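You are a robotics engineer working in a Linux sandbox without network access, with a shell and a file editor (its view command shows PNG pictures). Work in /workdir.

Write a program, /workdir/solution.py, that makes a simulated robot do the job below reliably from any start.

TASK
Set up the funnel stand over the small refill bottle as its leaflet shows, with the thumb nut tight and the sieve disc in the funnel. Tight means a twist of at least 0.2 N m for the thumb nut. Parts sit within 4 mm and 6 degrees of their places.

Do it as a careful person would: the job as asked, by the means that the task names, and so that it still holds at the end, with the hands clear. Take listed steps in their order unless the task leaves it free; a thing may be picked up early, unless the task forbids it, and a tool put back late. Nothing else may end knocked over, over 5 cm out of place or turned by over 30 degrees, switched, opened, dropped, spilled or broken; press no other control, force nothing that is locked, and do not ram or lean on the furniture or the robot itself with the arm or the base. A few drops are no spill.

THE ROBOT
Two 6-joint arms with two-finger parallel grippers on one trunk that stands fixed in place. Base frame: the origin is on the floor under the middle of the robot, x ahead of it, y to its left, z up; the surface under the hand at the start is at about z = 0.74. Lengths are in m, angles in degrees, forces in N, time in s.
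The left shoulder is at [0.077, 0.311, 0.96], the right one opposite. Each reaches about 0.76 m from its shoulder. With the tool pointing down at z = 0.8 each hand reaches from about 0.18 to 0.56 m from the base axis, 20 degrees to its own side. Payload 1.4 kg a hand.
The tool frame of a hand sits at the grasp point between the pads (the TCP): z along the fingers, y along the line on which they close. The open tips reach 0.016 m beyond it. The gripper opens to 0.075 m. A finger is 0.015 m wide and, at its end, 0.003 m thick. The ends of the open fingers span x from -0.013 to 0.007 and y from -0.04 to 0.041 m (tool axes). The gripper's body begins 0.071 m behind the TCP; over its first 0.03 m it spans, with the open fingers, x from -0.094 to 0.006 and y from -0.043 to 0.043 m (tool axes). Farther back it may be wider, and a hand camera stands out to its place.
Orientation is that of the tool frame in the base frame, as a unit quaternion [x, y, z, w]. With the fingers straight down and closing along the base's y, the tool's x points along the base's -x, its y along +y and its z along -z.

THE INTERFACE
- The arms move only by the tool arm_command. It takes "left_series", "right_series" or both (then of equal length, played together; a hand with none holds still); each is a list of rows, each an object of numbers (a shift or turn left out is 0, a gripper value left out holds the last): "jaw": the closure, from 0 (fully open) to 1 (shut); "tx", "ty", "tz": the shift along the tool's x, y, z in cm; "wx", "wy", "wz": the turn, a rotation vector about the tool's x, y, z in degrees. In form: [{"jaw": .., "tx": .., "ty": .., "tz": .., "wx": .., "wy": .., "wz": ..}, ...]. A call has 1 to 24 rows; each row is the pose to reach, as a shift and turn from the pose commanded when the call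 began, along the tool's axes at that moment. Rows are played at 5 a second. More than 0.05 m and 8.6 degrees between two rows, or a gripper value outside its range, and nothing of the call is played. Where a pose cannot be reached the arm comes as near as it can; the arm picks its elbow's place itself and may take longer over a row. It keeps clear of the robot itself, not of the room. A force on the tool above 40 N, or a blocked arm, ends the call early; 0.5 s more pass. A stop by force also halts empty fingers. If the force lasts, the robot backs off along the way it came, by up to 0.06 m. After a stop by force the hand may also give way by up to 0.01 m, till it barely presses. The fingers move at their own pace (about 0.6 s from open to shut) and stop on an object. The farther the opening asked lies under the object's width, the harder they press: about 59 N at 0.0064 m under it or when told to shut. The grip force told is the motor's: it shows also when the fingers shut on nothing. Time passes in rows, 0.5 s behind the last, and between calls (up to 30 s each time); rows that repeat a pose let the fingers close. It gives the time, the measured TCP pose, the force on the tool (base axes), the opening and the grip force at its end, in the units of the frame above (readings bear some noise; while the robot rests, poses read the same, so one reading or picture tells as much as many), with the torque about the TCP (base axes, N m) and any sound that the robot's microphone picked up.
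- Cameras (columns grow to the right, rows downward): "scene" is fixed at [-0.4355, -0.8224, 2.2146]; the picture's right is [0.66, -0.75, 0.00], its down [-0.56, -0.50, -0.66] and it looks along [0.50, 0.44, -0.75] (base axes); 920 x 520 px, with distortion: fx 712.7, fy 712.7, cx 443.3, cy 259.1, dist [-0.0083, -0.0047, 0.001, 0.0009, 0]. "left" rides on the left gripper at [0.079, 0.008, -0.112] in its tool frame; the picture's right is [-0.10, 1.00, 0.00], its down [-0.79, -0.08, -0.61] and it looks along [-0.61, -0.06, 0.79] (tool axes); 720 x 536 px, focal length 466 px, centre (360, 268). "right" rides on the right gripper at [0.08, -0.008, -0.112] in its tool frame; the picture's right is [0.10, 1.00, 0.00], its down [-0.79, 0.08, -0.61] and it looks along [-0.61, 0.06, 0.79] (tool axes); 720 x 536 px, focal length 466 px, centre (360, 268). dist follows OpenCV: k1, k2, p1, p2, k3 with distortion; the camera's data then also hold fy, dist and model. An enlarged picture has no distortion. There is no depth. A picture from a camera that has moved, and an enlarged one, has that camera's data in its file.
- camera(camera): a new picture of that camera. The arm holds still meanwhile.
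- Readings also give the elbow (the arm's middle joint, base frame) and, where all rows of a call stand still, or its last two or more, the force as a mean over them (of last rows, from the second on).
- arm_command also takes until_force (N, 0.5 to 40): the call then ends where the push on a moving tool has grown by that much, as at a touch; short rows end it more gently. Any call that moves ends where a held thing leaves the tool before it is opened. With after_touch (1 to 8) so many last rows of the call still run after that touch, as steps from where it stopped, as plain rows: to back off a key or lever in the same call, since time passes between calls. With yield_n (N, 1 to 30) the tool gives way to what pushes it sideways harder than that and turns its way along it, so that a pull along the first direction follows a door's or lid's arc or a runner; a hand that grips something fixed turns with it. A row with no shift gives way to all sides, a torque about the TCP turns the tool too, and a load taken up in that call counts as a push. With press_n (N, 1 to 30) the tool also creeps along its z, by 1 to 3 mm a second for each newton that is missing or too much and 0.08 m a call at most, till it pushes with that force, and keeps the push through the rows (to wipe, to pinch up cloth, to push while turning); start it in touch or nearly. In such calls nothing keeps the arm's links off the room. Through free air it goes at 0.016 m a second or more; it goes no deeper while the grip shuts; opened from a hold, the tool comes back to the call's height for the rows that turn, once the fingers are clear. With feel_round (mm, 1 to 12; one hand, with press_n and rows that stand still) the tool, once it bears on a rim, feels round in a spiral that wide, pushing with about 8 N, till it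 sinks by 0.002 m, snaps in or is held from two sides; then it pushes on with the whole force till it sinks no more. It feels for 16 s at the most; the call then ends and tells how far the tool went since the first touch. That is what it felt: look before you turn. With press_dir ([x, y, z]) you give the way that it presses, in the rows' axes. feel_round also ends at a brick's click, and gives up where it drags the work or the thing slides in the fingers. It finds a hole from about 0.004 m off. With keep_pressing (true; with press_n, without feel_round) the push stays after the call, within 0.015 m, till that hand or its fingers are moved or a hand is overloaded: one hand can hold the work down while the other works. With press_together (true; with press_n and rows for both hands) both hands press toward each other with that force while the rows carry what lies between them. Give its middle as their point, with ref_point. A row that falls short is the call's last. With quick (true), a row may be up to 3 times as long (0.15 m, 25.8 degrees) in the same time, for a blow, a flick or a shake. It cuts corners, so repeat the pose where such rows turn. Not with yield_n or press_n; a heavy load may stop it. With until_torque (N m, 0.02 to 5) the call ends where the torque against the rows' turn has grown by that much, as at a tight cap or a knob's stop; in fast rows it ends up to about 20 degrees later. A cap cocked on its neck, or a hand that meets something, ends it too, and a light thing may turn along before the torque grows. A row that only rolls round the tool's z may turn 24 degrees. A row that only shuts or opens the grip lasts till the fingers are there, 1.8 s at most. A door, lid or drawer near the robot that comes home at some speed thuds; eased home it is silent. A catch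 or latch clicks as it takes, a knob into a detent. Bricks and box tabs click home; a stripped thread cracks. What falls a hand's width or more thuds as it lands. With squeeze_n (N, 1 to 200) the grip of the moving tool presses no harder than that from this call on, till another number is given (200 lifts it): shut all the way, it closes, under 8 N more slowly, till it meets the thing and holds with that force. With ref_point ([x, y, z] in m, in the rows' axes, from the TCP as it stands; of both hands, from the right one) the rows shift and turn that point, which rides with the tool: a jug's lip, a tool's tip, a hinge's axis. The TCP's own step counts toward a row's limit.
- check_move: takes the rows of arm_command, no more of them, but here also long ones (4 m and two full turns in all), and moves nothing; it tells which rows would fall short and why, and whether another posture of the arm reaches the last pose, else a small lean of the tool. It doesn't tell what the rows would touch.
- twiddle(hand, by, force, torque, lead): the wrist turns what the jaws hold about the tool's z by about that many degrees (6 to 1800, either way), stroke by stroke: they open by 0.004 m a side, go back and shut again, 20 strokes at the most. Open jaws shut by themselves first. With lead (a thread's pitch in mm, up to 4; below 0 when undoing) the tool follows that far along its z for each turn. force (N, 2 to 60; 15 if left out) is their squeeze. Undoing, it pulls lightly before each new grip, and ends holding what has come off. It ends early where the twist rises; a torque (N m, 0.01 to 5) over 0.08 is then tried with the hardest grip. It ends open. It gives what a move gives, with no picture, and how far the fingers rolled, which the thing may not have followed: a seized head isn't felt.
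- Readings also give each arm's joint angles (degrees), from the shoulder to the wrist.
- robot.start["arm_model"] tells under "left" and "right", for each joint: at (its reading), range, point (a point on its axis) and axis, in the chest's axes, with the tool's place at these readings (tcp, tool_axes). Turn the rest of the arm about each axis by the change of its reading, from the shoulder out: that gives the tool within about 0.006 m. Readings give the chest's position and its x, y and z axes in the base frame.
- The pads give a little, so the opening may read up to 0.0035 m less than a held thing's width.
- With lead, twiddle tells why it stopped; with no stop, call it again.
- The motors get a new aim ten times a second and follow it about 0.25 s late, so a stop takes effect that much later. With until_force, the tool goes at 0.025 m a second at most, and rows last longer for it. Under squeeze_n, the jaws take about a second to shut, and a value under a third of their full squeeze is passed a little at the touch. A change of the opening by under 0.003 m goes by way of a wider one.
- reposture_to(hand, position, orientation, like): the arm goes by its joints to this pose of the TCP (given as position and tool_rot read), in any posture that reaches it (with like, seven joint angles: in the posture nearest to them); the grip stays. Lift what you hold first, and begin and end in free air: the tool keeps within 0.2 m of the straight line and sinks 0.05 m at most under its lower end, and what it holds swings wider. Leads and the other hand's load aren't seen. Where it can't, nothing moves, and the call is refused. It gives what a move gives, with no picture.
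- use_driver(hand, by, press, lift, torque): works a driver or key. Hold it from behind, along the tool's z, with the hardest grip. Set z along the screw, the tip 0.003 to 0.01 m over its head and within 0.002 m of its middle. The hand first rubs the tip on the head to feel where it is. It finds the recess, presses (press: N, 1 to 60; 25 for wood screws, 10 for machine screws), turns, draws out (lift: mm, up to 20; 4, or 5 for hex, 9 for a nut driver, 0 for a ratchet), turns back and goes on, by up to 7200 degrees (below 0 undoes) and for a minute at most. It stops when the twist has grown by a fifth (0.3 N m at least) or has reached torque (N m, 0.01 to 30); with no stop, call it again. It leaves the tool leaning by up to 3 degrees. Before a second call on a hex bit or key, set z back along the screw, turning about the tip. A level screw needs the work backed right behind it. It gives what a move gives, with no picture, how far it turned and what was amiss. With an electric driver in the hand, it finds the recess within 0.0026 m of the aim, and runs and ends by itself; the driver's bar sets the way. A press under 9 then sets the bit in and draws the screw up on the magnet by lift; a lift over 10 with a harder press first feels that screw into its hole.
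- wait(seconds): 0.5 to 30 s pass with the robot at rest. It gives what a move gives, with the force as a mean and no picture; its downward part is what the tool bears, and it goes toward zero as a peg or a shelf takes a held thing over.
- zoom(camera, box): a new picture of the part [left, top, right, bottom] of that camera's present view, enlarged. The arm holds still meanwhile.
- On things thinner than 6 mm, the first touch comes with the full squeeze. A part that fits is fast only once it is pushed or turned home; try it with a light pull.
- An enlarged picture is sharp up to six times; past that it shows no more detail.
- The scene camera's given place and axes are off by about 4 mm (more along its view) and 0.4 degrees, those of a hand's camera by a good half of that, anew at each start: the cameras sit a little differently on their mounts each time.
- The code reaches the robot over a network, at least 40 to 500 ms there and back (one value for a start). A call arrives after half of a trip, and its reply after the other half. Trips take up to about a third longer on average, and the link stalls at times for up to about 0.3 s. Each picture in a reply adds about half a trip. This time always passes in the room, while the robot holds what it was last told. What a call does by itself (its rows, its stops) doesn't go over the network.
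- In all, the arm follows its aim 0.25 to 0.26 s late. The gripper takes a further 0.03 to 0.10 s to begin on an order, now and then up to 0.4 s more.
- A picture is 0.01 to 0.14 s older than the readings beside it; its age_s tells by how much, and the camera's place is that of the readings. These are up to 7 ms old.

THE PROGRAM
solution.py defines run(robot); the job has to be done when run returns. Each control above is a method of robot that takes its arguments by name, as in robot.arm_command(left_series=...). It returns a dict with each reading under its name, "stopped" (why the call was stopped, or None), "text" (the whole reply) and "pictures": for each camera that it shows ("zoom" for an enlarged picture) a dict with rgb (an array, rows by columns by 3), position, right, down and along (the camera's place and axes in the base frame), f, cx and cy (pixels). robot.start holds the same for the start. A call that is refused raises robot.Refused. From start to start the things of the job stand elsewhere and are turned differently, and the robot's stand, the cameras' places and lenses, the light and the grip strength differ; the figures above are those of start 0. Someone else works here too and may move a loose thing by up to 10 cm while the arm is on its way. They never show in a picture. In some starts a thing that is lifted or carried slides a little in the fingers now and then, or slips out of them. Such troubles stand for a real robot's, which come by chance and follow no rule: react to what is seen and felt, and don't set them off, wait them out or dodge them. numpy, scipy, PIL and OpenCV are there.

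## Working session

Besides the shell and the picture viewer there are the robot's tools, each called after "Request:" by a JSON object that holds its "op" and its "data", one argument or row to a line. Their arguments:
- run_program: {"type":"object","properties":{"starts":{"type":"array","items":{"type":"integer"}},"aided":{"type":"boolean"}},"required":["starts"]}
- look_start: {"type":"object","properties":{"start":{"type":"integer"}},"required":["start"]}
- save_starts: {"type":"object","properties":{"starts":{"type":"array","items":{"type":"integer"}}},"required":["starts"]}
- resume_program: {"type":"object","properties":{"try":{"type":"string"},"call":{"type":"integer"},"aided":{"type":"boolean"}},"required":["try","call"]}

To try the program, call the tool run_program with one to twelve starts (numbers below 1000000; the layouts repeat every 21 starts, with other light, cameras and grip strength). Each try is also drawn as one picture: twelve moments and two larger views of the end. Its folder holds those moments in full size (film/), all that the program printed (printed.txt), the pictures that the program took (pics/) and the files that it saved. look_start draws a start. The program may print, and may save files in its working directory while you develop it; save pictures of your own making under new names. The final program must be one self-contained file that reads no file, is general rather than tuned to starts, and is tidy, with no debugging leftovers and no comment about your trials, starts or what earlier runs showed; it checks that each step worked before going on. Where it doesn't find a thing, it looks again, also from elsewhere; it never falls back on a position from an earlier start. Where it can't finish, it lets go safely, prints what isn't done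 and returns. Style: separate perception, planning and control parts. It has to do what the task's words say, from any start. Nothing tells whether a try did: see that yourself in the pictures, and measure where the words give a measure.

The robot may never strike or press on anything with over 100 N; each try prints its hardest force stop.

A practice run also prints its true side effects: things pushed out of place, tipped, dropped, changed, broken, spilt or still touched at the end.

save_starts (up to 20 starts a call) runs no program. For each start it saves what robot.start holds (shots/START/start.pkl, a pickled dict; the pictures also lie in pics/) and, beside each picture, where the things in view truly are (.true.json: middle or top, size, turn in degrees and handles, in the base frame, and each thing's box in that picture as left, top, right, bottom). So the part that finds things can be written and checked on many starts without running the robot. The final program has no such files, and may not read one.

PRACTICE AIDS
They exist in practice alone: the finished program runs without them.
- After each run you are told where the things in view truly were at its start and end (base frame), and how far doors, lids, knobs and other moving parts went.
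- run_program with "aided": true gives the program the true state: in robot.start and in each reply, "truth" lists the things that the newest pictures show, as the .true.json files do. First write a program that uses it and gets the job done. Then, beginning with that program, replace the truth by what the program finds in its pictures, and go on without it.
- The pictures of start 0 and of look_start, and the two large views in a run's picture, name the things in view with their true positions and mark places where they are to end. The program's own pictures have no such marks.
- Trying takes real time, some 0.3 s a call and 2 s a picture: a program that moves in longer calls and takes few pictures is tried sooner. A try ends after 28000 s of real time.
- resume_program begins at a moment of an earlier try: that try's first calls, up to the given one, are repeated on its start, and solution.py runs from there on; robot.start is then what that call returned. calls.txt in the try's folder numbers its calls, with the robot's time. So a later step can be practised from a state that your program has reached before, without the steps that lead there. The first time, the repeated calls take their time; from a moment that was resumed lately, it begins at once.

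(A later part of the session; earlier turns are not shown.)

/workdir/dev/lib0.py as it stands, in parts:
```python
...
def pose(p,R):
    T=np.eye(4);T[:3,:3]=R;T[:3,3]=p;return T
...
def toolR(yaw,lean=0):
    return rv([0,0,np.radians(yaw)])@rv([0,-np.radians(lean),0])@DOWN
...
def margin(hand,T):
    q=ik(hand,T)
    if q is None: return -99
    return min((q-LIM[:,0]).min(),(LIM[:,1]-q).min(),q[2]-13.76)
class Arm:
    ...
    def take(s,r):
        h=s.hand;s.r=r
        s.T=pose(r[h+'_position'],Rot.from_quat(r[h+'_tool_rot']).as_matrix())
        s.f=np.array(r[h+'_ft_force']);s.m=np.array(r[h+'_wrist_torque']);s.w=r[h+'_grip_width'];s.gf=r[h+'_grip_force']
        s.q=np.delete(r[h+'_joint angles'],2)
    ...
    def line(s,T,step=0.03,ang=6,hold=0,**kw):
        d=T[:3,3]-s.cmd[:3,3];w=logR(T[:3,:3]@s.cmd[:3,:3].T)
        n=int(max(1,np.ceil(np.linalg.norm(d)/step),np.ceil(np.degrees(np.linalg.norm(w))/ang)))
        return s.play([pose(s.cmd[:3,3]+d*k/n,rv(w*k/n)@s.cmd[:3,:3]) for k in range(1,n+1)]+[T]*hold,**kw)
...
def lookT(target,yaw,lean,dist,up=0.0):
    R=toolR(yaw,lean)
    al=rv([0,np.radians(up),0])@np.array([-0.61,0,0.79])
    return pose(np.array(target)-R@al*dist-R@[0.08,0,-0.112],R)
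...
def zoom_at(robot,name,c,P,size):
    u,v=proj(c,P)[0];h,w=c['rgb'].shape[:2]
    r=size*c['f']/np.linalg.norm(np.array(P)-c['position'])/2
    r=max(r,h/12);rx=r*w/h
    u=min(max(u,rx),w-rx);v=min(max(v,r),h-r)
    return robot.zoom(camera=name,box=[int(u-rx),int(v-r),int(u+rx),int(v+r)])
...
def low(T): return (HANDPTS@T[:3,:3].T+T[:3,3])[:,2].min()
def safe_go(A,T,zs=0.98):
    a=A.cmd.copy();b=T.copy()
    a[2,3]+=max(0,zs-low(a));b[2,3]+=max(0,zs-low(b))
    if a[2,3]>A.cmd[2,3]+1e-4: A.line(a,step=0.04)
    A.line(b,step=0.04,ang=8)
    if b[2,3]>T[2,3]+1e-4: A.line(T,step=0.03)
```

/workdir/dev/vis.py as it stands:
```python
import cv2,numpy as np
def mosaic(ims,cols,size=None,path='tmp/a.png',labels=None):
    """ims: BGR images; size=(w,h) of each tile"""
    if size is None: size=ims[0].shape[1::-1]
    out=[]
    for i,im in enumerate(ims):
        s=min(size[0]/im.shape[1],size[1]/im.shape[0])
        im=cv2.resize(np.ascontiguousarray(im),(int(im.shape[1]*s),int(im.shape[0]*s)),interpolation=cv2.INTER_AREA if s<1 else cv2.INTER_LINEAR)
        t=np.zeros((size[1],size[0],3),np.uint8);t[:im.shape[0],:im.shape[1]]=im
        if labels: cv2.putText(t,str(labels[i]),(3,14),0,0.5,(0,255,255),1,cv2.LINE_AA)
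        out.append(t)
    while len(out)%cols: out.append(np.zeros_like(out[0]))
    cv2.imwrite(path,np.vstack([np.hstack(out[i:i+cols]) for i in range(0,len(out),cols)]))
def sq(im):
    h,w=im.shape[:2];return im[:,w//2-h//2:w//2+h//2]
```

```bash
cd /workdir; cat dev/lib0.py > solution.py; cat >> solution.py <<'EOF'
def run(robot):
    L=Arm(robot,'left');R=Arm(robot,'right')
    home={'left':pose([0.25,0.5,1.0],toolR(30)),'right':pose([0.25,-0.5,1.0],toolR(-30))}
    L.line(home['left']);R.line(home['right'])
    r=robot.camera(camera='scene');log=[]
    tr={t['name'].split()[-1]:t for t in r['truth']}
    C={k:np.array(t['centre']) for k,t in tr.items()}
    jobs=[(R,'bottle',C['bottle'],0.16),(R,'disc',C['disc'],0.09),(R,'cup',C['cup'],0.1),(R,'seat',C['base']+[0,-0.035,-0.015],0.12),(R,'socket',C['base']+[0,0.06,0.01],0.1),(R,'base',C['base'],0.24),(R,'nut',C['nut'],0.07),
       (L,'arm',C['arm'],0.16),(L,'funnel',C['funnel'],0.12),(L,'top',C['post']+[0,0,0.08],0.07),(L,'foot',C['post']+[0,0,-0.07],0.1)]
    last=R
    for A,k,P,size in jobs:
        if A is not last: safe_go(last,home[last.hand]);last=A
        sg=1 if A is L else -1
        az=np.degrees(np.arctan2(P[1]-0.3*sg,P[0]-0.06))
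        for leans,dy in (((-25,-20,-15,-10,-5,0),0),((10,5,0,-5),35),((35,30,25,20,15),-20)):
            c=[lookT(P,az+dy,le,d,12) for le in leans for d in (0.2,0.25,0.3,0.35,0.4)]
            c=[T for T in c if margin(A.hand,T)>3 and low(T)>(0.96 if A is L or k=='nut' else 0.89)]
            if not c: continue
            A.line(c[0],step=0.04,ang=7) if min(low(A.cmd),low(c[0]))>0.96 or k!='nut' and A is R else safe_go(A,c[0],0.965)
            r=robot.camera(camera=A.hand);A.take(r)
            z=zoom_at(robot,A.hand,r['pictures'][A.hand],P,size)
            log.append(dict(k=k,hand=A.hand,T=A.T,q=A.q,cam=r['pictures'][A.hand],zoom=z['pictures']['zoom'],tr=tr))
    pickle.dump(log,open('log.pkl','wb'))
EOF
```

```text
(no output)
```

Request:
{"op": "run_program", "data": {
  "starts": [15],
  "aided": true
}}

```text
start 15: the program crashed; ended at 5 s after 3 calls; force stops 0; side effects: none; picture: runs/007_start15/film.png
truly, at the start (base frame, m): drip cup middle [0.374, 0.019, 0.749], turned -87.0 degrees; small refill bottle middle [0.49, -0.277, 0.802], turned 39.0 degrees; square post middle [0.56, 0.16, 0.849], turned -90.0 degrees; ring arm middle [0.421, 0.236, 0.746], turned 87.0 degrees; small orange funnel middle [0.484, 0.263, 0.779], turned 8.0 degrees; sieve disc middle [0.39, -0.199, 0.755], turned -17.0 degrees; thumb nut middle [0.506, 0.088, 0.747], turned 147.0 degrees; funnel holder middle [0.56, 0.21, 0.78], turned -90.0 degrees; funnel stand base middle [0.52, -0.05, 0.774], turned -90.0 degrees
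truly, at the end (base frame, m): drip cup middle [0.374, 0.019, 0.749], turned -87.0 degrees; small refill bottle middle [0.49, -0.277, 0.802], turned 39.0 degrees; square post middle [0.56, 0.16, 0.849], turned -90.0 degrees; ring arm middle [0.421, 0.236, 0.746], turned 87.0 degrees; small orange funnel middle [0.484, 0.263, 0.779], turned 8.0 degrees; sieve disc middle [0.39, -0.199, 0.755], turned -17.0 degrees; thumb nut middle [0.506, 0.088, 0.747], turned 147.0 degrees
Traceback (most recent call last):
  File "solution.py", line 93, in run
    jobs=[(R,'bottle',C['bottle'],0.16),(R,'disc',C['disc'],0.09),(R,'cup',C['cup'],0.1),(R,'seat',C['base']+[0,-0.035,-0.015],0.12),(R,'socket',C['base']+[0,0.06,0.01],0.1),(R,'base',C['base'],0.24),(R,'nut',C['nut'],0.07),
                                                                                                   ~^^^^^^^^
KeyError: 'base'
```

```bash
cd /workdir && for f in runs/006_start15/solution.py runs/007_start15/solution.py; do n=$(echo $f | cut -c6-8); sed -e "s/r=robot.camera(camera=A.hand);A.take(r)/r=robot.camera(camera=A.hand)/" -e "s/for t in r\['truth'\]/for t in robot.start['truth']/" $f > dev/exp$n.py; done; cp dev/exp006.py solution.py
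```

```text
(no output)
```

Request:
{"op": "run_program", "data": {
  "starts": [15,7],
  "aided": true
}}

```text
start 15: the program ran to its end; ended at 171 s after 127 calls; force stops 0; side effects: none; picture: runs/008_start15/film.png
truly, at the start (base frame, m): drip cup middle [0.374, 0.019, 0.749], turned -87.0 degrees; small refill bottle middle [0.49, -0.277, 0.802], turned 39.0 degrees; square post middle [0.56, 0.16, 0.849], turned -90.0 degrees; ring arm middle [0.421, 0.236, 0.746], turned 87.0 degrees; small orange funnel middle [0.484, 0.263, 0.779], turned 8.0 degrees; sieve disc middle [0.39, -0.199, 0.755], turned -17.0 degrees; thumb nut middle [0.506, 0.088, 0.747], turned 147.0 degrees; funnel holder middle [0.56, 0.21, 0.78], turned -90.0 degrees; funnel stand base middle [0.52, -0.05, 0.774], turned -90.0 degrees
truly, at the end (base frame, m): drip cup middle [0.374, 0.019, 0.749], turned -87.0 degrees; small refill bottle middle [0.49, -0.277, 0.802], turned 39.0 degrees; square post middle [0.56, 0.16, 0.849], turned -90.0 degrees; ring arm middle [0.421, 0.236, 0.746], turned 87.0 degrees; small orange funnel middle [0.484, 0.263, 0.779], turned 8.0 degrees; sieve disc middle [0.39, -0.199, 0.755], turned -17.0 degrees; thumb nut middle [0.506, 0.088, 0.747], turned 147.0 degrees

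start 7: the program ran to its end; ended at 182 s after 127 calls; force stops 0; side effects: none; picture: runs/008_start7/film.png
truly, at the start (base frame, m): drip cup middle [0.312, -0.021, 0.749], turned -117.0 degrees; small refill bottle middle [0.349, -0.147, 0.802], turned 163.0 degrees; square post middle [0.553, 0.151, 0.849], turned -69.0 degrees; ring arm middle [0.306, 0.188, 0.746], turned 78.0 degrees; small orange funnel middle [0.575, -0.043, 0.779], turned -15.0 degrees; sieve disc middle [0.49, -0.375, 0.755], turned 71.0 degrees; thumb nut middle [0.346, -0.245, 0.747], turned 113.0 degrees; funnel stand base middle [0.47, -0.05, 0.774], turned -90.0 degrees; funnel holder middle [0.535, 0.197, 0.78], turned -69.0 degrees
truly, at the end (base frame, m): drip cup middle [0.312, -0.021, 0.749], turned -117.0 degrees; small refill bottle middle [0.349, -0.147, 0.802], turned 163.0 degrees; ring arm middle [0.306, 0.188, 0.746], turned 78.0 degrees; small orange funnel middle [0.575, -0.043, 0.779], turned -15.0 degrees; sieve disc middle [0.49, -0.375, 0.755], turned 71.0 degrees; thumb nut middle [0.346, -0.245, 0.747], turned 113.0 degrees
```

```bash
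cd /workdir; cp dev/exp007.py solution.py
```

```text
(no output)
```

Request:
{"op": "run_program", "data": {
  "starts": [15],
  "aided": true
}}

```text
start 15: the program ran to its end; ended at 60 s after 68 calls; force stops 0; side effects: none; picture: runs/009_start15/film.png
truly, at the start (base frame, m): drip cup middle [0.374, 0.019, 0.749], turned -87.0 degrees; small refill bottle middle [0.49, -0.277, 0.802], turned 39.0 degrees; square post middle [0.56, 0.16, 0.849], turned -90.0 degrees; ring arm middle [0.421, 0.236, 0.746], turned 87.0 degrees; small orange funnel middle [0.484, 0.263, 0.779], turned 8.0 degrees; sieve disc middle [0.39, -0.199, 0.755], turned -17.0 degrees; thumb nut middle [0.506, 0.088, 0.747], turned 147.0 degrees; funnel holder middle [0.56, 0.21, 0.78], turned -90.0 degrees; funnel stand base middle [0.52, -0.05, 0.774], turned -90.0 degrees
truly, at the end (base frame, m): drip cup middle [0.374, 0.019, 0.749], turned -87.0 degrees; small refill bottle middle [0.49, -0.277, 0.802], turned 39.0 degrees; square post middle [0.56, 0.16, 0.849], turned -90.0 degrees; ring arm middle [0.421, 0.236, 0.746], turned 87.0 degrees; small orange funnel middle [0.484, 0.263, 0.779], turned 8.0 degrees; sieve disc middle [0.39, -0.199, 0.755], turned -17.0 degrees; thumb nut middle [0.506, 0.088, 0.747], turned 147.0 degrees; funnel holder middle [0.56, 0.21, 0.78], turned -90.0 degrees; funnel stand base middle [0.52, -0.05, 0.774], turned -90.0 degrees
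```

```bash
cd /workdir; python3 -c "
import sys;sys.path.insert(0,'dev')
from vis import *
import pickle
log=pickle.load(open(f'runs/009_start15/log.pkl','rb'))
print([(i,l['k'],l['zoom']['f']) for i,l in enumerate(log)])
mosaic([sq(l['zoom']['rgb'][::-1,::-1,::-1]) for l in log],7,(270,270),labels=range(len(log)))"
```

```text
[(0, 'bottle', 838.6), (1, 'bottle', 824.8), (2, 'bottle', 1162.3), (3, 'disc', 1785.0), (4, 'disc', 2065.3), (5, 'disc', 2138.2), (6, 'cup', 1485.4), (7, 'cup', 1644.1), (8, 'cup', 2208.5), (9, 'seat', 996.1), (10, 'seat', 1785.0), (11, 'socket', 1952.4), (12, 'base', 511.7), (13, 'base', 924.8), (14, 'arm', 1342.8), (15, 'arm', 1336.4), (16, 'funnel', 1554.1), (17, 'funnel', 1772.4), (18, 'funnel', 1776.1), (19, 'top', 1525.9), (20, 'foot', 2111.3)]
```

View /workdir/tmp/a.png

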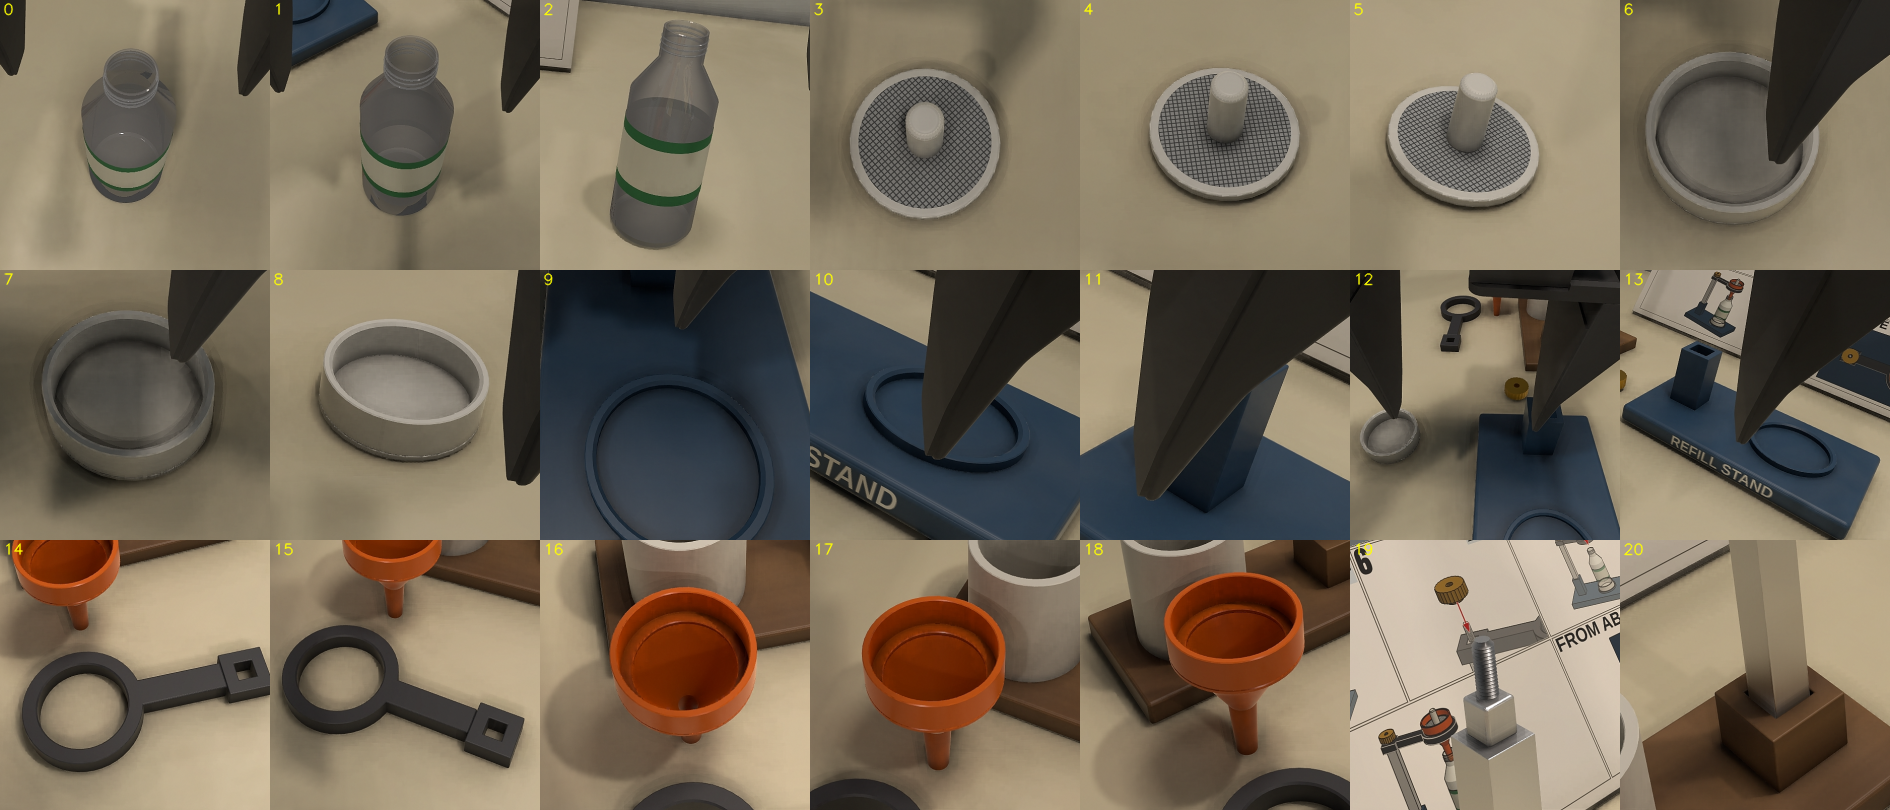

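```bash
cd /workdir && cat > dev/eng.py <<'EOF'
import numpy as np, cv2
from scipy.spatial.transform import Rotation as Rot
def rv(v): return Rot.from_rotvec(v).as_matrix()
def logR(R): return Rot.from_matrix(R).as_rotvec()
def pose(p=(0,0,0),R=np.eye(3)):
    T=np.eye(4);T[:3,:3]=R;T[:3,3]=p;return T
def unit(v): return v/(np.linalg.norm(v,axis=-1,keepdims=True)+1e-15)
def moved(T,d): return pose(T[:3,3]+d[:3],rv(d[3:])@T[:3,:3])
def diff(A,B): return np.r_[A[:3,3]-B[:3,3],logR(A[:3,:3]@B[:3,:3].T)]
def apply(T,P): return np.asarray(P)@T[:3,:3].T+T[:3,3]
inv=np.linalg.inv

def lathe(profile,at=(0,0),n=40):
    """profile rows: r,z,round,weight (mm), running with the solid on the left (bottom, outside, top)"""
    a=np.arange(n)*2*np.pi/n;k=1/np.cos(np.pi/n)
    rings=[np.c_[at[0]+r*k*np.cos(a),at[1]+r*k*np.sin(a),np.full(n,z)] for r,z,*_ in profile]
    return np.array(rings)/1000,[p[2]/1000 for p in profile],[p[3] for p in profile],0,0
def prism(profile,at=(0,0),corner=0,w=1):
    """profile rows: hx,hy,z,round,weight"""
    s=np.array([[1,1],[-1,1],[-1,-1],[1,-1]])
    rings=[np.c_[at+s*[a,b],np.full(4,z)] for a,b,z,*_ in profile]
    return np.array(rings)/1000,[p[3]/1000 for p in profile],[p[4] for p in profile],corner/1000,w
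def box(hx,hy,z0,z1,at=(0,0),rd=0,w=1,wb=None):
    return prism([(0,0,z0,0,0),(hx,hy,z0,rd,w if wb is None else wb),(hx,hy,z1,rd,w),(0,0,z1,0,0)],at,rd,w)

class Shape:
    def __init__(s,*lofts):
        Q=[];E=[]
        for V,rd,wt,corner,wl in lofts:
            nx=np.roll(V,-1,1);q=np.stack([V[:-1],nx[:-1],nx[1:],V[1:]],2)
            N=unit(np.cross(q[:,:,2]-q[:,:,0],q[:,:,3]-q[:,:,1]));n=V.shape[1]
            Q.append(q.reshape(-1,4,3));one=np.ones((n,1))
            for i in range(1,len(V)-1):
                E.append(np.hstack([V[i],nx[i],N[i-1],N[i],one*rd[i],one*wt[i]]))
            for i in range(len(V)-1):
                if abs(V[i,0,2]-V[i+1,0,2])>1e-9:
                    E.append(np.hstack([V[i],V[i+1],N[i],np.roll(N[i],1,0),one*corner,one*wl]))
        s.Q=np.concatenate(Q);E=np.vstack(E)
        s.A,s.B,s.N1,s.N2=E[:,0:3],E[:,3:6],E[:,6:9],E[:,9:12];s.rd=E[:,12];s.w=E[:,13]
    def points(s,ids,t,eye):
        A,B,N1,N2=s.A[ids],s.B[ids],s.N1[ids],s.N2[ids]
        P=A+(B-A)*t[:,None];D=unit(B-A);v=eye-P
        sil=((N1*v).sum(1)*(N2*v).sum(1)<0);bis=unit(N1+N2)
        m=unit(np.cross(D,v));m*=np.sign((m*bis).sum(1))[:,None]
        m=np.where(sil[:,None],m,bis)
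        Pr=P+s.rd[ids,None]*(m-(N1+N2)/(1+(N1*N2).sum(1))[:,None])
        return P,Pr,D,sil
    def select(s,eye,step):
        v=eye-(s.A+s.B)/2;a=(s.N1*v).sum(1);b=(s.N2*v).sum(1)
        ids=np.flatnonzero((a*b<0)|((s.w>0)&(a>0)&(b>0)))
        n=np.maximum(1,np.round(np.linalg.norm(s.B[ids]-s.A[ids],axis=1)/step)).astype(int)
        t=(np.arange(n.sum())-np.repeat(np.cumsum(n)-n,n)+0.5)/np.repeat(n,n)
        return np.repeat(ids,n),t
    def hides(s,eye,P,slack=3e-4):
        Q=s.Q-eye;N=np.cross(Q[:,2]-Q[:,0],Q[:,3]-Q[:,1]);k=(N*Q[:,0]).sum(1)
        Q,N,k=Q[k<0],N[k<0],k[k<0];d=P-eye
        ok=(d*(1-slack/np.linalg.norm(d,axis=1))[:,None])@N.T<k
        for i in range(4): ok&=d@np.cross(Q[:,i],Q[:,(i+1)%4]).T<=0
        return ok.any(1)

class View:
    def __init__(s,c,T=None):
        s.rgb=c['rgb'];s.f=np.array([c['f'],c.get('fy',c['f'])]);s.c=np.array([c['cx'],c['cy']])-0.5
        R=np.c_[c['right'],c['down'],c['along']];U,_,Vt=np.linalg.svd(R)
        s.T=pose(c['position'],U@Vt) if T is None else T
        if c.get('dist') is not None:
            K=np.array([[s.f[0],0,s.c[0]],[0,s.f[1],s.c[1]],[0,0,1]]);s.rgb=cv2.undistort(s.rgb,K,np.array(c['dist'],float))
        s.log=cv2.GaussianBlur(np.log(s.rgb.astype(np.float32)+12),(0,0),0.9)
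        s.size=np.array(s.rgb.shape[1::-1])
    def pix(s,P):
        X=(np.asarray(P)-s.T[:3,3])@s.T[:3,:3];return X[...,:2]/np.maximum(X[...,2:],1e-4)*s.f+s.c
    def ray(s,uv):
        x=(np.asarray(uv,float)-s.c)/s.f
        return np.concatenate([x,np.ones(x.shape[:-1]+(1,))],-1)@s.T[:3,:3].T
    def onplane(s,uv,z):
        d=s.ray(uv);return s.T[:3,3]+d*((z-s.T[2,3])/d[...,2])[...,None]

def outline(shape,T,view,blockers=(),gap=7):
    eye=apply(inv(T),view.T[:3,3])
    ids,t=shape.select(eye,gap*np.linalg.norm(eye)/view.f[0])
    P,Pr,D,sil=shape.points(ids,t,eye)
    uv=view.pix(apply(T,Pr))
    ok=((uv>3)&(uv<view.size-4)).all(1)
    ok[ok]=~shape.hides(eye,P[ok])
    for b,Tb in blockers:
        ok[ok]=~b.hides(apply(inv(Tb),view.T[:3,3]),apply(inv(Tb)@T,P[ok]))
    w=np.where(sil,np.where(shape.w[ids]<0,-shape.w[ids],np.maximum(shape.w[ids],0.7)),shape.w[ids]*0.7)
    tan=unit(view.pix(apply(T,Pr+D*1e-4))-uv)
    return dict(ids=ids[ok],t=t[ok],P=Pr[ok],uv=uv[ok],n=np.c_[-tan[ok,1],tan[ok,0]],w=w[ok],sil=sil[ok])

def profile(view,uv,n,reach):
    k=np.arange(-reach-2,reach+3,dtype=np.float32);tan=np.c_[n[:,1],-n[:,0]];acc=0
    for a in (-2,0,2):
        m=((uv+a*tan)[:,None]+k[None,:,None]*n[:,None]).astype(np.float32)
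        acc=acc+cv2.remap(view.log,m[...,0],m[...,1],cv2.INTER_LINEAR,borderMode=cv2.BORDER_REPLICATE)
    g=(acc[:,2:]-acc[:,:-2])/6
    m=g.mean(2,keepdims=True)
    return np.sqrt(m[...,0]**2+3*((g-m)**2).sum(2))
def match(view,o,reach):
    g=profile(view,o['uv'],o['n'],reach);c=g[:,1:-1];k=np.arange(-reach,reach+1)
    peak=(c>=g[:,:-2])&(c>g[:,2:])
    st=c/(c+0.03)
    j=(peak*st*np.exp(-0.5*(k/(0.6*reach))**2)).argmax(1);i=np.arange(len(j))
    a,b,d=g[i,j],g[i,j+1],g[i,j+2]
    off=k[j]+np.clip(0.5*(a-d)/np.minimum(a-2*b+d,-1e-9),-.5,.5)
    return off,peak[i,j]*b*b/(b*b+0.015**2)
def slide(view,o,reach):
    q=max(1,reach//14);L=view.log
    if q>1: L=cv2.resize(cv2.GaussianBlur(L,(0,0),0.5*q),None,fx=1/q,fy=1/q,interpolation=cv2.INTER_AREA)
    gx=cv2.Sobel(L,cv2.CV_32F,1,0,scale=1/8);gy=cv2.Sobel(L,cv2.CV_32F,0,1,scale=1/8)
    r=reach//q;k=np.arange(-r,r+1,dtype=np.float32);sx,sy=[a.ravel() for a in np.meshgrid(k,k)]
    uv=((o['uv']+0.5)/q-0.5).astype(np.float32);mx=uv[:,:1]+sx;my=uv[:,1:]+sy
    X=cv2.remap(gx,mx,my,cv2.INTER_LINEAR);Y=cv2.remap(gy,mx,my,cv2.INTER_LINEAR);n=o['n'].astype(np.float32)[:,None,None]
    def mag(g):
        m=g.mean(2,keepdims=True);return np.sqrt(m[...,0]**2+3*((g-m)**2).sum(2))
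    a=mag(X*n[...,0]+Y*n[...,1]);b=mag(X*n[...,1]-Y*n[...,0])
    sc=o['w']@(np.maximum(a-1.5*b,0)/(a+0.04))/o['w'].sum();j=sc.argmax()
    return np.array([sx[j],sy[j]])*q,sc[j]
def jac(view,T,o):
    W=apply(T,o['P']);X=(W-view.T[:3,3])@view.T[:3,:3];a=o['n']*view.f/X[:,2:]
    g=np.c_[a,-(a*X[:,:2]).sum(1)/X[:,2]]@view.T[:3,:3].T
    return np.c_[g,np.cross(W-T[:3,3],g)]
def fit(shape,T0,views,sig,blockers=(),search=0,reaches=(12,8,6,4,3,3)):
    T=T0.copy();Pi=np.diag(1/np.array(sig,float)**2)
    if search:
        o=outline(shape,T,views[0],blockers,10)
        if len(o['w'])>5:
            dist=np.linalg.norm(T[:3,3]-views[0].T[:3,3])
            sh,_=slide(views[0],o,int(search*views[0].f[0]/dist)+2)
            J=jac(views[0],T,o);w=o['w']/o['w'].sum()*10
            T=moved(T,np.linalg.solve(J.T*w@J+Pi,J.T*w@(o['n']@sh)))
    for reach in reaches:
        rows=[]
        for v in views:
            o=outline(shape,T,v,blockers)
            if len(o['w']): off,st=match(v,o,reach);rows.append(np.c_[jac(v,T,o),off,st,o['w']])
        if not rows: return T,np.zeros((6,6)),0
        rows=np.vstack(rows);J,off,st,w0=rows[:,:6],rows[:,6],rows[:,7],rows[:,8];d=np.zeros(6);e=diff(T0,T)
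        for it in range(6):
            r=off-J@d;w=w0*st/(1+(r/(reach*(0.5 if it<2 else 0.22)))**2)**2
            H=J.T*w@J/4;d=np.linalg.solve(H+Pi,J.T*w@off/4+Pi@e)
        T=moved(T,d)
    return T,H,float(w0@(st*(abs(r)<1.5))/w0.sum())
def draw(view,items,blockers=(),im=None):
    if im is None: im=np.ascontiguousarray(view.rgb[:,:,::-1])
    for (sh,T),col in zip(items,[(0,255,0),(255,0,255),(255,255,0),(0,255,255)]*5):
        for p in outline(sh,T,view,blockers)['uv']: cv2.circle(im,(int(p[0]*8),int(p[1]*8)),7,col,-1,cv2.LINE_AA,3)
    return im
EOF
cat > dev/shapes0.py <<'EOF'
from eng import *
def base(p):
    return Shape(box(95,55,0,p['h'],rd=p['rd'],wb=-0.2),
      lathe([(p['ro'],p['h']-1,0,0),(p['ro'],p['h'],0,.3),(p['ro'],p['rh'],0.1,1),(p['ri'],p['rh'],0.1,1),(p['ri'],p['h'],0,.3),(p['ri'],p['h']-1,0,0)],(p['cx'],0)),
      prism([(p['so'],p['so'],p['h']-1,0,0),(p['so'],p['so'],p['h'],0,.3),(p['so'],p['so'],p['sh'],p['srd'],1),(p['si'],p['si'],p['sh'],0,1),(p['si'],p['si'],p['h'],0,0),(0,0,p['h'],0,0)],(p['sx'],0),p['srd']))
BASE=dict(h=16,rd=2.5,ro=33,ri=30,rh=20,cx=35,so=14,si=8.5,sh=68,sx=-61,srd=0.5)
EOF
cat > tmp/t1.py <<'EOF'
import sys;sys.path.insert(0,'dev')
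from shapes0 import *
from vis import *
import pickle,time
np.set_printoptions(precision=2,suppress=True,linewidth=200)
log=pickle.load(open(f'runs/008_start15/log.pkl','rb'))
sh=base(BASE);T0=pose([0.52,-0.05,0.74],rv([0,0,-np.pi/2]));ims=[]
for l in log[::5]:
    v=View(l['cam']);t=time.time()
    T,H,sc=fit(sh,T0,[v],[.03,.03,.03,.1,.1,.1],search=0.04,reaches=(16,12,12,8,6,4,3,3))
    d=diff(T,T0);print(l['hand'],d[:3]*1000,np.degrees(d[3:]),round(sc,2),round(time.time()-t,2))
    ims.append(draw(v,[(sh,T),(sh,T0)])[:300,130:590])
mosaic(ims,4)
EOF
python3 tmp/t1.py
```

```text
right [ 1.51  7.82 12.43] [ 4.73 -0.97 -6.24] 0.73 0.06
right [2.43 8.63 6.65] [ 4.61 -2.56 -6.85] 0.73 0.05
right [-2.86 10.11  9.89] [ 6.41 -1.1  -5.78] 0.8 0.05
right [-1.79 10.57 11.33] [ 4.73  0.17 -6.45] 0.85 0.04
right [-4.51 13.42  5.87] [ 6.4  -0.69 -6.87] 0.83 0.08
right [-0.51  5.15 11.58] [ 5.91  1.08 -6.34] 0.81 0.04
left [-13.24   8.29 -13.74] [ 1.01  1.82 -1.04] 0.77 0.04
left [-10.65   3.8  -17.17] [ 0.4   3.42 -1.27] 0.74 0.04
left [-11.56   5.9   -7.82] [ 0.12  3.31 -0.7 ] 0.8 0.05
left [ -8.97   5.74 -14.81] [ 0.03  2.87 -1.05] 0.76 0.05
left [-15.73   9.05  -5.35] [ 0.93  3.5  -0.26] 0.71 0.04
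left [ -8.61   0.67 -14.54] [-0.52  3.12 -0.98] 0.74 0.06
```

View /workdir/tmp/a.png

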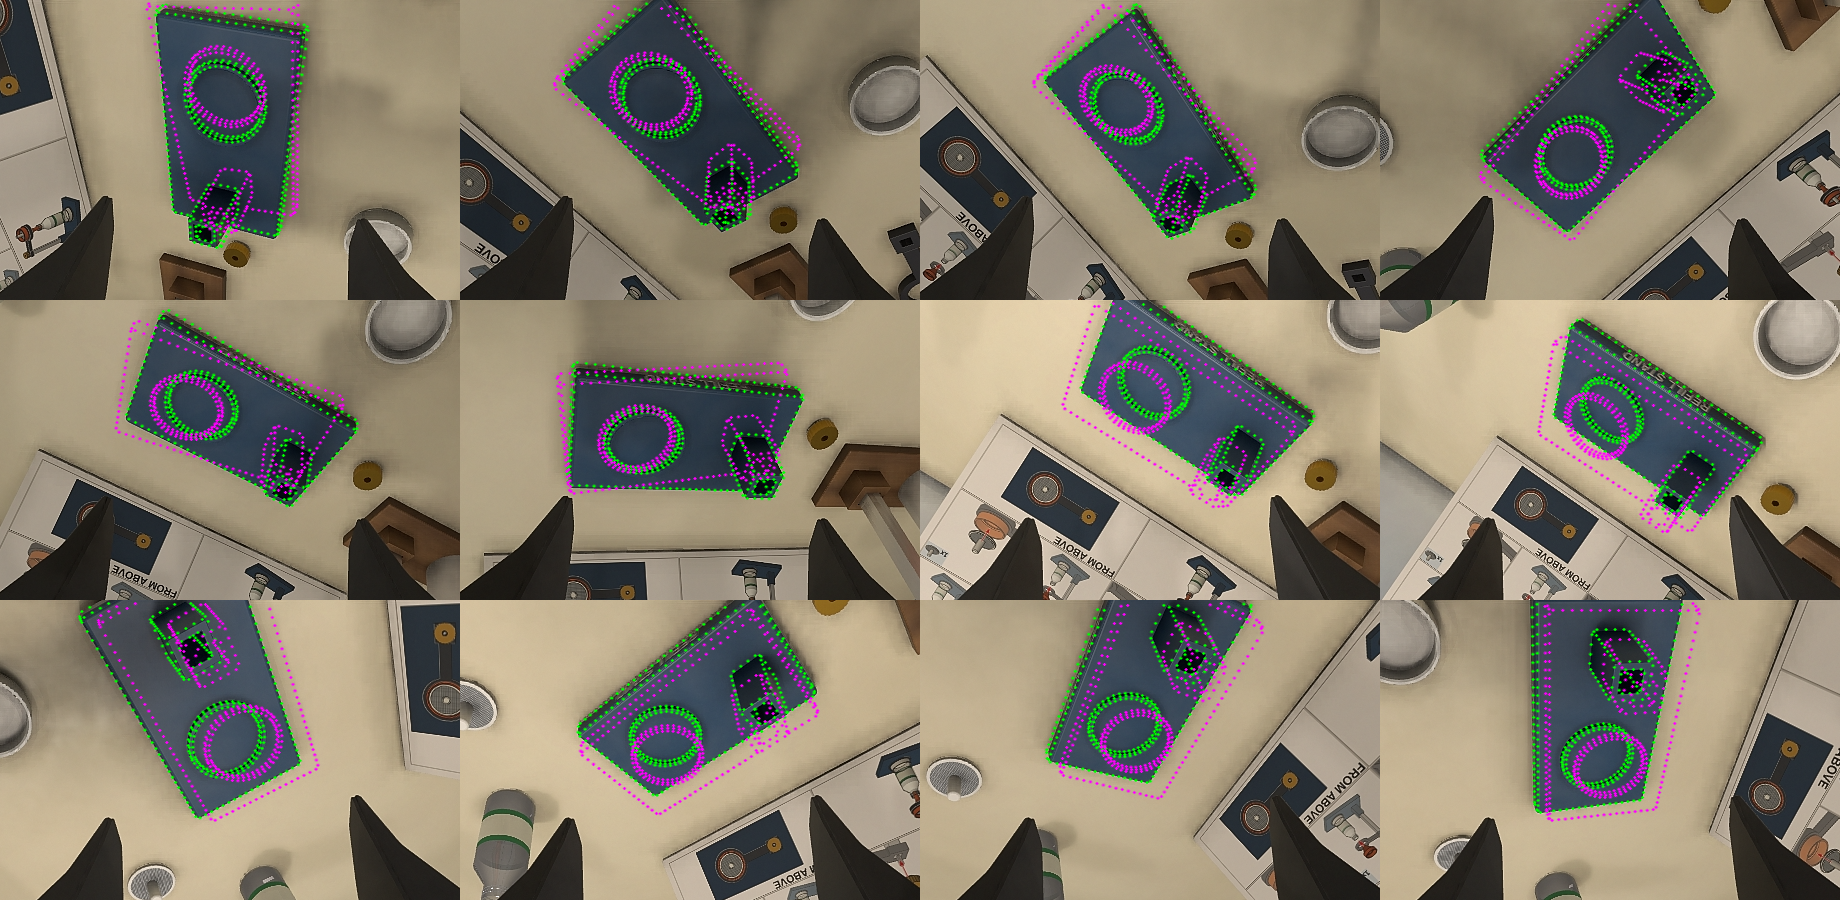

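```bash
cd /workdir && python3 - <<'EOF'
s=open('dev/eng.py').read()
s=s.replace("s.log=cv2.GaussianBlur(np.log(s.rgb.astype(np.float32)+12),(0,0),0.9)","s.soft=cv2.GaussianBlur(s.rgb.astype(np.float32)+12,(0,0),0.8);s.log=np.log(s.soft)")
s=s.replace("acc=acc+cv2.remap(view.log,","acc=acc+cv2.remap(view.soft,")
s=s.replace("""    g=(acc[:,2:]-acc[:,:-2])/6
    m=g.mean(2,keepdims=True)
    return np.sqrt(m[...,0]**2+3*((g-m)**2).sum(2))""","""    g=(acc[:,2:]-acc[:,:-2])/2
    return np.linalg.norm(g,axis=2),contrast(g/acc[:,1:-1])
def contrast(g):
    m=g.mean(-1,keepdims=True)
    return np.sqrt(m[...,0]**2+3*((g-m)**2).sum(-1))""")
s=s.replace("g=profile(view,o['uv'],o['n'],reach);c=g[:,1:-1]","g,rel=profile(view,o['uv'],o['n'],reach);rel=rel[:,1:-1];c=g[:,1:-1]")
s=s.replace("st=c/(c+0.03)","st=rel/(rel+0.03)")
s=s.replace("return off,peak[i,j]*b*b/(b*b+0.015**2)","b=rel[i,j]\n    return off,peak[i,j]*b*b/(b*b+0.015**2)")
open('dev/eng.py','w').write(s)
EOF
cat >> dev/shapes0.py <<'EOF'
def calib(mk,p,free,obs,reaches=(10,8,6,4,3,3,3),sig=(.03,.03,.03,.1,.1,.1),psig=1.0):
    """obs: list of [view,T,blockers]"""
    p=dict(p);p0=dict(p);Pi=np.diag(1/np.array(sig)**2)
    for reach in reaches:
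        sh=mk(p);alt=[mk({**p,k:p[k]+0.02}) for k in free];blocks=[]
        for v,T,bl in obs:
            o=outline(sh,T,v,bl);off,st=match(v,o,reach);J=jac(v,T,o);eye=apply(inv(T),v.T[:3,3])
            K=np.array([((v.pix(apply(T,a.points(o['ids'],o['t'],eye)[1]))-o['uv'])*o['n']).sum(1)/0.02 for a in alt]).T
            K[abs(K).max(1)>60]=0
            blocks.append([J,K,off,st*o['w'],off.copy()])
        for it in range(6):
            S=np.eye(len(free))/psig**2;b=np.array([p0[k]-p[k] for k in free])/psig**2;keep=[]
            for B in blocks:
                J,K,off,w0,r=B;w=w0/(1+(r/(reach*(0.5 if it<2 else 0.22)))**2)**2/4
                Hi=inv(J.T*w@J+Pi);C=J.T*w@K;g=J.T*w@off
                S+=K.T*w@K-C.T@Hi@C;b+=K.T*w@off-C.T@Hi@g;keep.append((Hi,C,g))
            dp=np.linalg.solve(S,b);ds=[Hi@(g-C@dp) for Hi,C,g in keep]
            for B,d in zip(blocks,ds): B[4]=B[2]-B[0]@d-B[1]@dp
        for k,x in zip(free,dp): p[k]+=x
        for ob,d in zip(obs,ds): ob[1]=moved(ob[1],d)
    print({k:f'{p[k]:.2f}~{s:.2f}' for k,s in zip(free,np.sqrt(np.diag(inv(S))))},'med|r|',np.median(np.abs(np.concatenate([B[4] for B in blocks]))).round(2))
    return p
EOF
cat > tmp/t2.py <<'EOF'
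import sys;sys.path.insert(0,'dev')
from shapes0 import *
from vis import *
import pickle,time
T0=pose([0.52,-0.05,0.74],rv([0,0,-np.pi/2]));p=dict(BASE)
for s,T0 in ((15,T0),(7,pose([0.47,-0.05,0.74],rv([0,0,-np.pi/2])))):
    log=pickle.load(open(f'runs/008_start{s}/log.pkl','rb'));obs=[]
    for l in log:
        v=View(l['cam']);T,H,sc=fit(base(p),T0,[v],[.03,.03,.03,.1,.1,.1],search=0.04,reaches=(16,12,12,8,6,4,3,3))
        if sc>0.6: obs.append([v,T,()])
    print(len(obs))
    p=calib(base,p,list(p),obs,reaches=(4,4,3,3,3,2,2,2),psig=2)
log=pickle.load(open(f'runs/009_start15/log.pkl','rb'));ims=[];T0=pose([0.52,-0.05,0.74],rv([0,0,-np.pi/2]))
for i in (9,10,13):
    T,H,sc=fit(base(p),T0,[View(log[i]['cam'])],[.03,.03,.03,.1,.1,.1],search=0.04,reaches=(16,12,12,8,6,4,3,3))
    v=View(log[i]['zoom']);ims.append(draw(v,[(base(p),T)]))
c=[x for x in pickle.load(open('runs/005_start15/log.pkl','rb')) if x[0]=='base']
ims.append(draw(obs[3][0],[(base(p),obs[3][1])]))
mosaic(ims,2)
EOF
python3 tmp/t2.py
```

```text
60
{'h': '19.33~0.50', 'rd': '3.93~0.43', 'ro': '32.12~0.09', 'ri': '29.81~0.10', 'rh': '20.37~0.47', 'cx': '34.92~0.12', 'so': '13.14~0.12', 'si': '8.25~0.10', 'sh': '69.00~0.50', 'sx': '-60.25~0.16', 'srd': '0.50~0.48'} med|r| 0.37
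60
{'h': '20.19~0.48', 'rd': '4.97~0.41', 'ro': '31.89~0.08', 'ri': '28.88~0.08', 'rh': '20.52~0.46', 'cx': '35.12~0.10', 'so': '13.15~0.12', 'si': '8.19~0.09', 'sh': '69.73~0.49', 'sx': '-59.99~0.15', 'srd': '0.65~0.47'} med|r| 0.23
```

View /workdir/tmp/a.png

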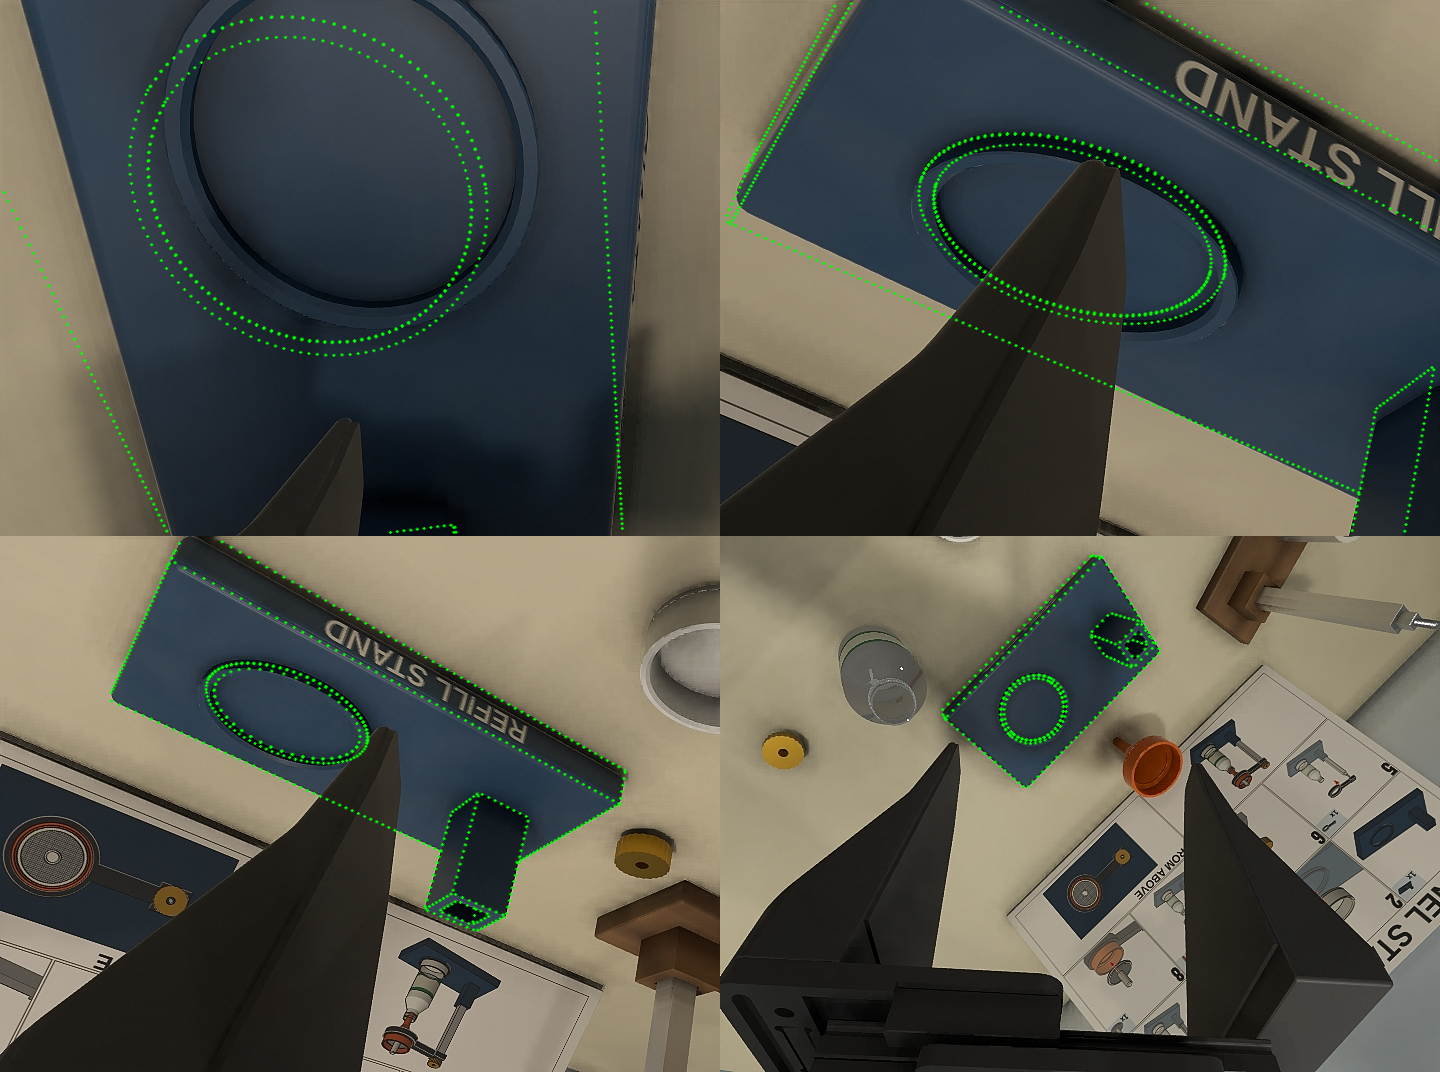

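```bash
cd /workdir && cat > tmp/t3.py <<'EOF'
import sys;sys.path.insert(0,'dev')
from shapes0 import *
from vis import *
import pickle
np.set_printoptions(precision=1,suppress=True,linewidth=200)
for a in ('left','right'):
  ims=[]
  for s in range(0,12):
    d=pickle.load(open(f'shots/{s}/start.pkl','rb'));v=View(d['pictures'][a])
    T=pose(d[a+'_position'],Rot.from_quat(d[a+'_tool_rot']).as_matrix());w=d[a+'_grip_width']/2
    uv=v.pix(apply(T,[[0,-w,0.016],[0,w,0.016]]))
    im=np.ascontiguousarray(v.rgb[:,:,::-1])
    im=cv2.resize(im,None,fx=3,fy=3)
    for p in uv: cv2.circle(im,tuple((p*3+1).astype(int)),3,(0,0,255),-1)
    y0,y1=(195,175) if a=='left' else (170,190)
    ims.append(np.vstack([im[y0*3:(y0+50)*3,215*3:265*3],im[y1*3:(y1+50)*3,460*3:510*3]]))
  mosaic(ims,12,path=f'tmp/{a}.png')
cv2.imwrite('tmp/a.png',np.vstack([cv2.imread('tmp/left.png'),cv2.imread('tmp/right.png')]))
EOF
python3 tmp/t3.py
cat dev/lib0.py > solution.py; cat >> solution.py <<'EOF'
def run(robot):
    L=Arm(robot,'left');R=Arm(robot,'right')
    home={'left':pose([0.25,0.5,1.0],toolR(30)),'right':pose([0.25,-0.5,1.0],toolR(-30))}
    L.line(home['left']);log=[];jaws=[]
    tr={t['name'].split()[-1]:t for t in robot.start['truth']}
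    C={k:np.array(t['centre']) for k,t in tr.items()}
    for A in (R,L):
        A.line(pose([0.36,-0.4 if A is R else -0.0,0.9 if A is R else 0.97],toolR(-20 if A is R else -60,0)))
        for j in (0,0.25,0.5,0.75,1,0):
            A.line(A.cmd,hold=3,jaw=j);c=robot.camera(camera=A.hand)['pictures'][A.hand]
            z=robot.zoom(camera=A.hand,box=[200,120,520,358])['pictures']['zoom'] if j in(0,0.5,1) else None
            jaws.append(dict(hand=A.hand,T=A.T,w=A.w,cam=c,zoom=z,jaw=j))
        A.line(home[A.hand])
    jobs=[(R,'seat',C['base']+[0,-0.035,-0.015],0.1),(R,'base',C['base'],0.2),(L,'socket',C['base']+[0,0.06,0.01],0.08),(L,'nut',C['nut'],0.05),(L,'top',C['post']+[0,0,0.08],0.06),(L,'holder',C['holder'],0.2)]
    last=R
    for A,k,P,size in jobs:
        if A is not last: safe_go(last,home[last.hand]);last=A
        sg=1 if A is L else -1
        az=np.degrees(np.arctan2(P[1]-0.3*sg,P[0]-0.06))
        for leans,dy in (((-25,-20,-15,-10,-5,0,5),0),((15,10,5,0,-5),35),((45,40,35,30,25,20,15),-25)):
            c=[lookT(P,az+dy,le,d,17) for le in leans for d in (0.2,0.25,0.3,0.35,0.4,0.45)]
            c=[T for T in c if margin(A.hand,T)>3 and low(T)>(0.96 if A is L else 0.89)]
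            if not c: continue
            A.line(c[0],step=0.04,ang=7)
            r=robot.camera(camera=A.hand)
            z=zoom_at(robot,A.hand,r['pictures'][A.hand],P,size*1.3)
            log.append(dict(k=k,hand=A.hand,T=A.T,q=A.q,cam=r['pictures'][A.hand],zoom=z['pictures']['zoom'],tr=tr))
    pickle.dump(log,open('log.pkl','wb'));pickle.dump(jaws,open('jaws.pkl','wb'))
EOF
```

```text
(no output)
```

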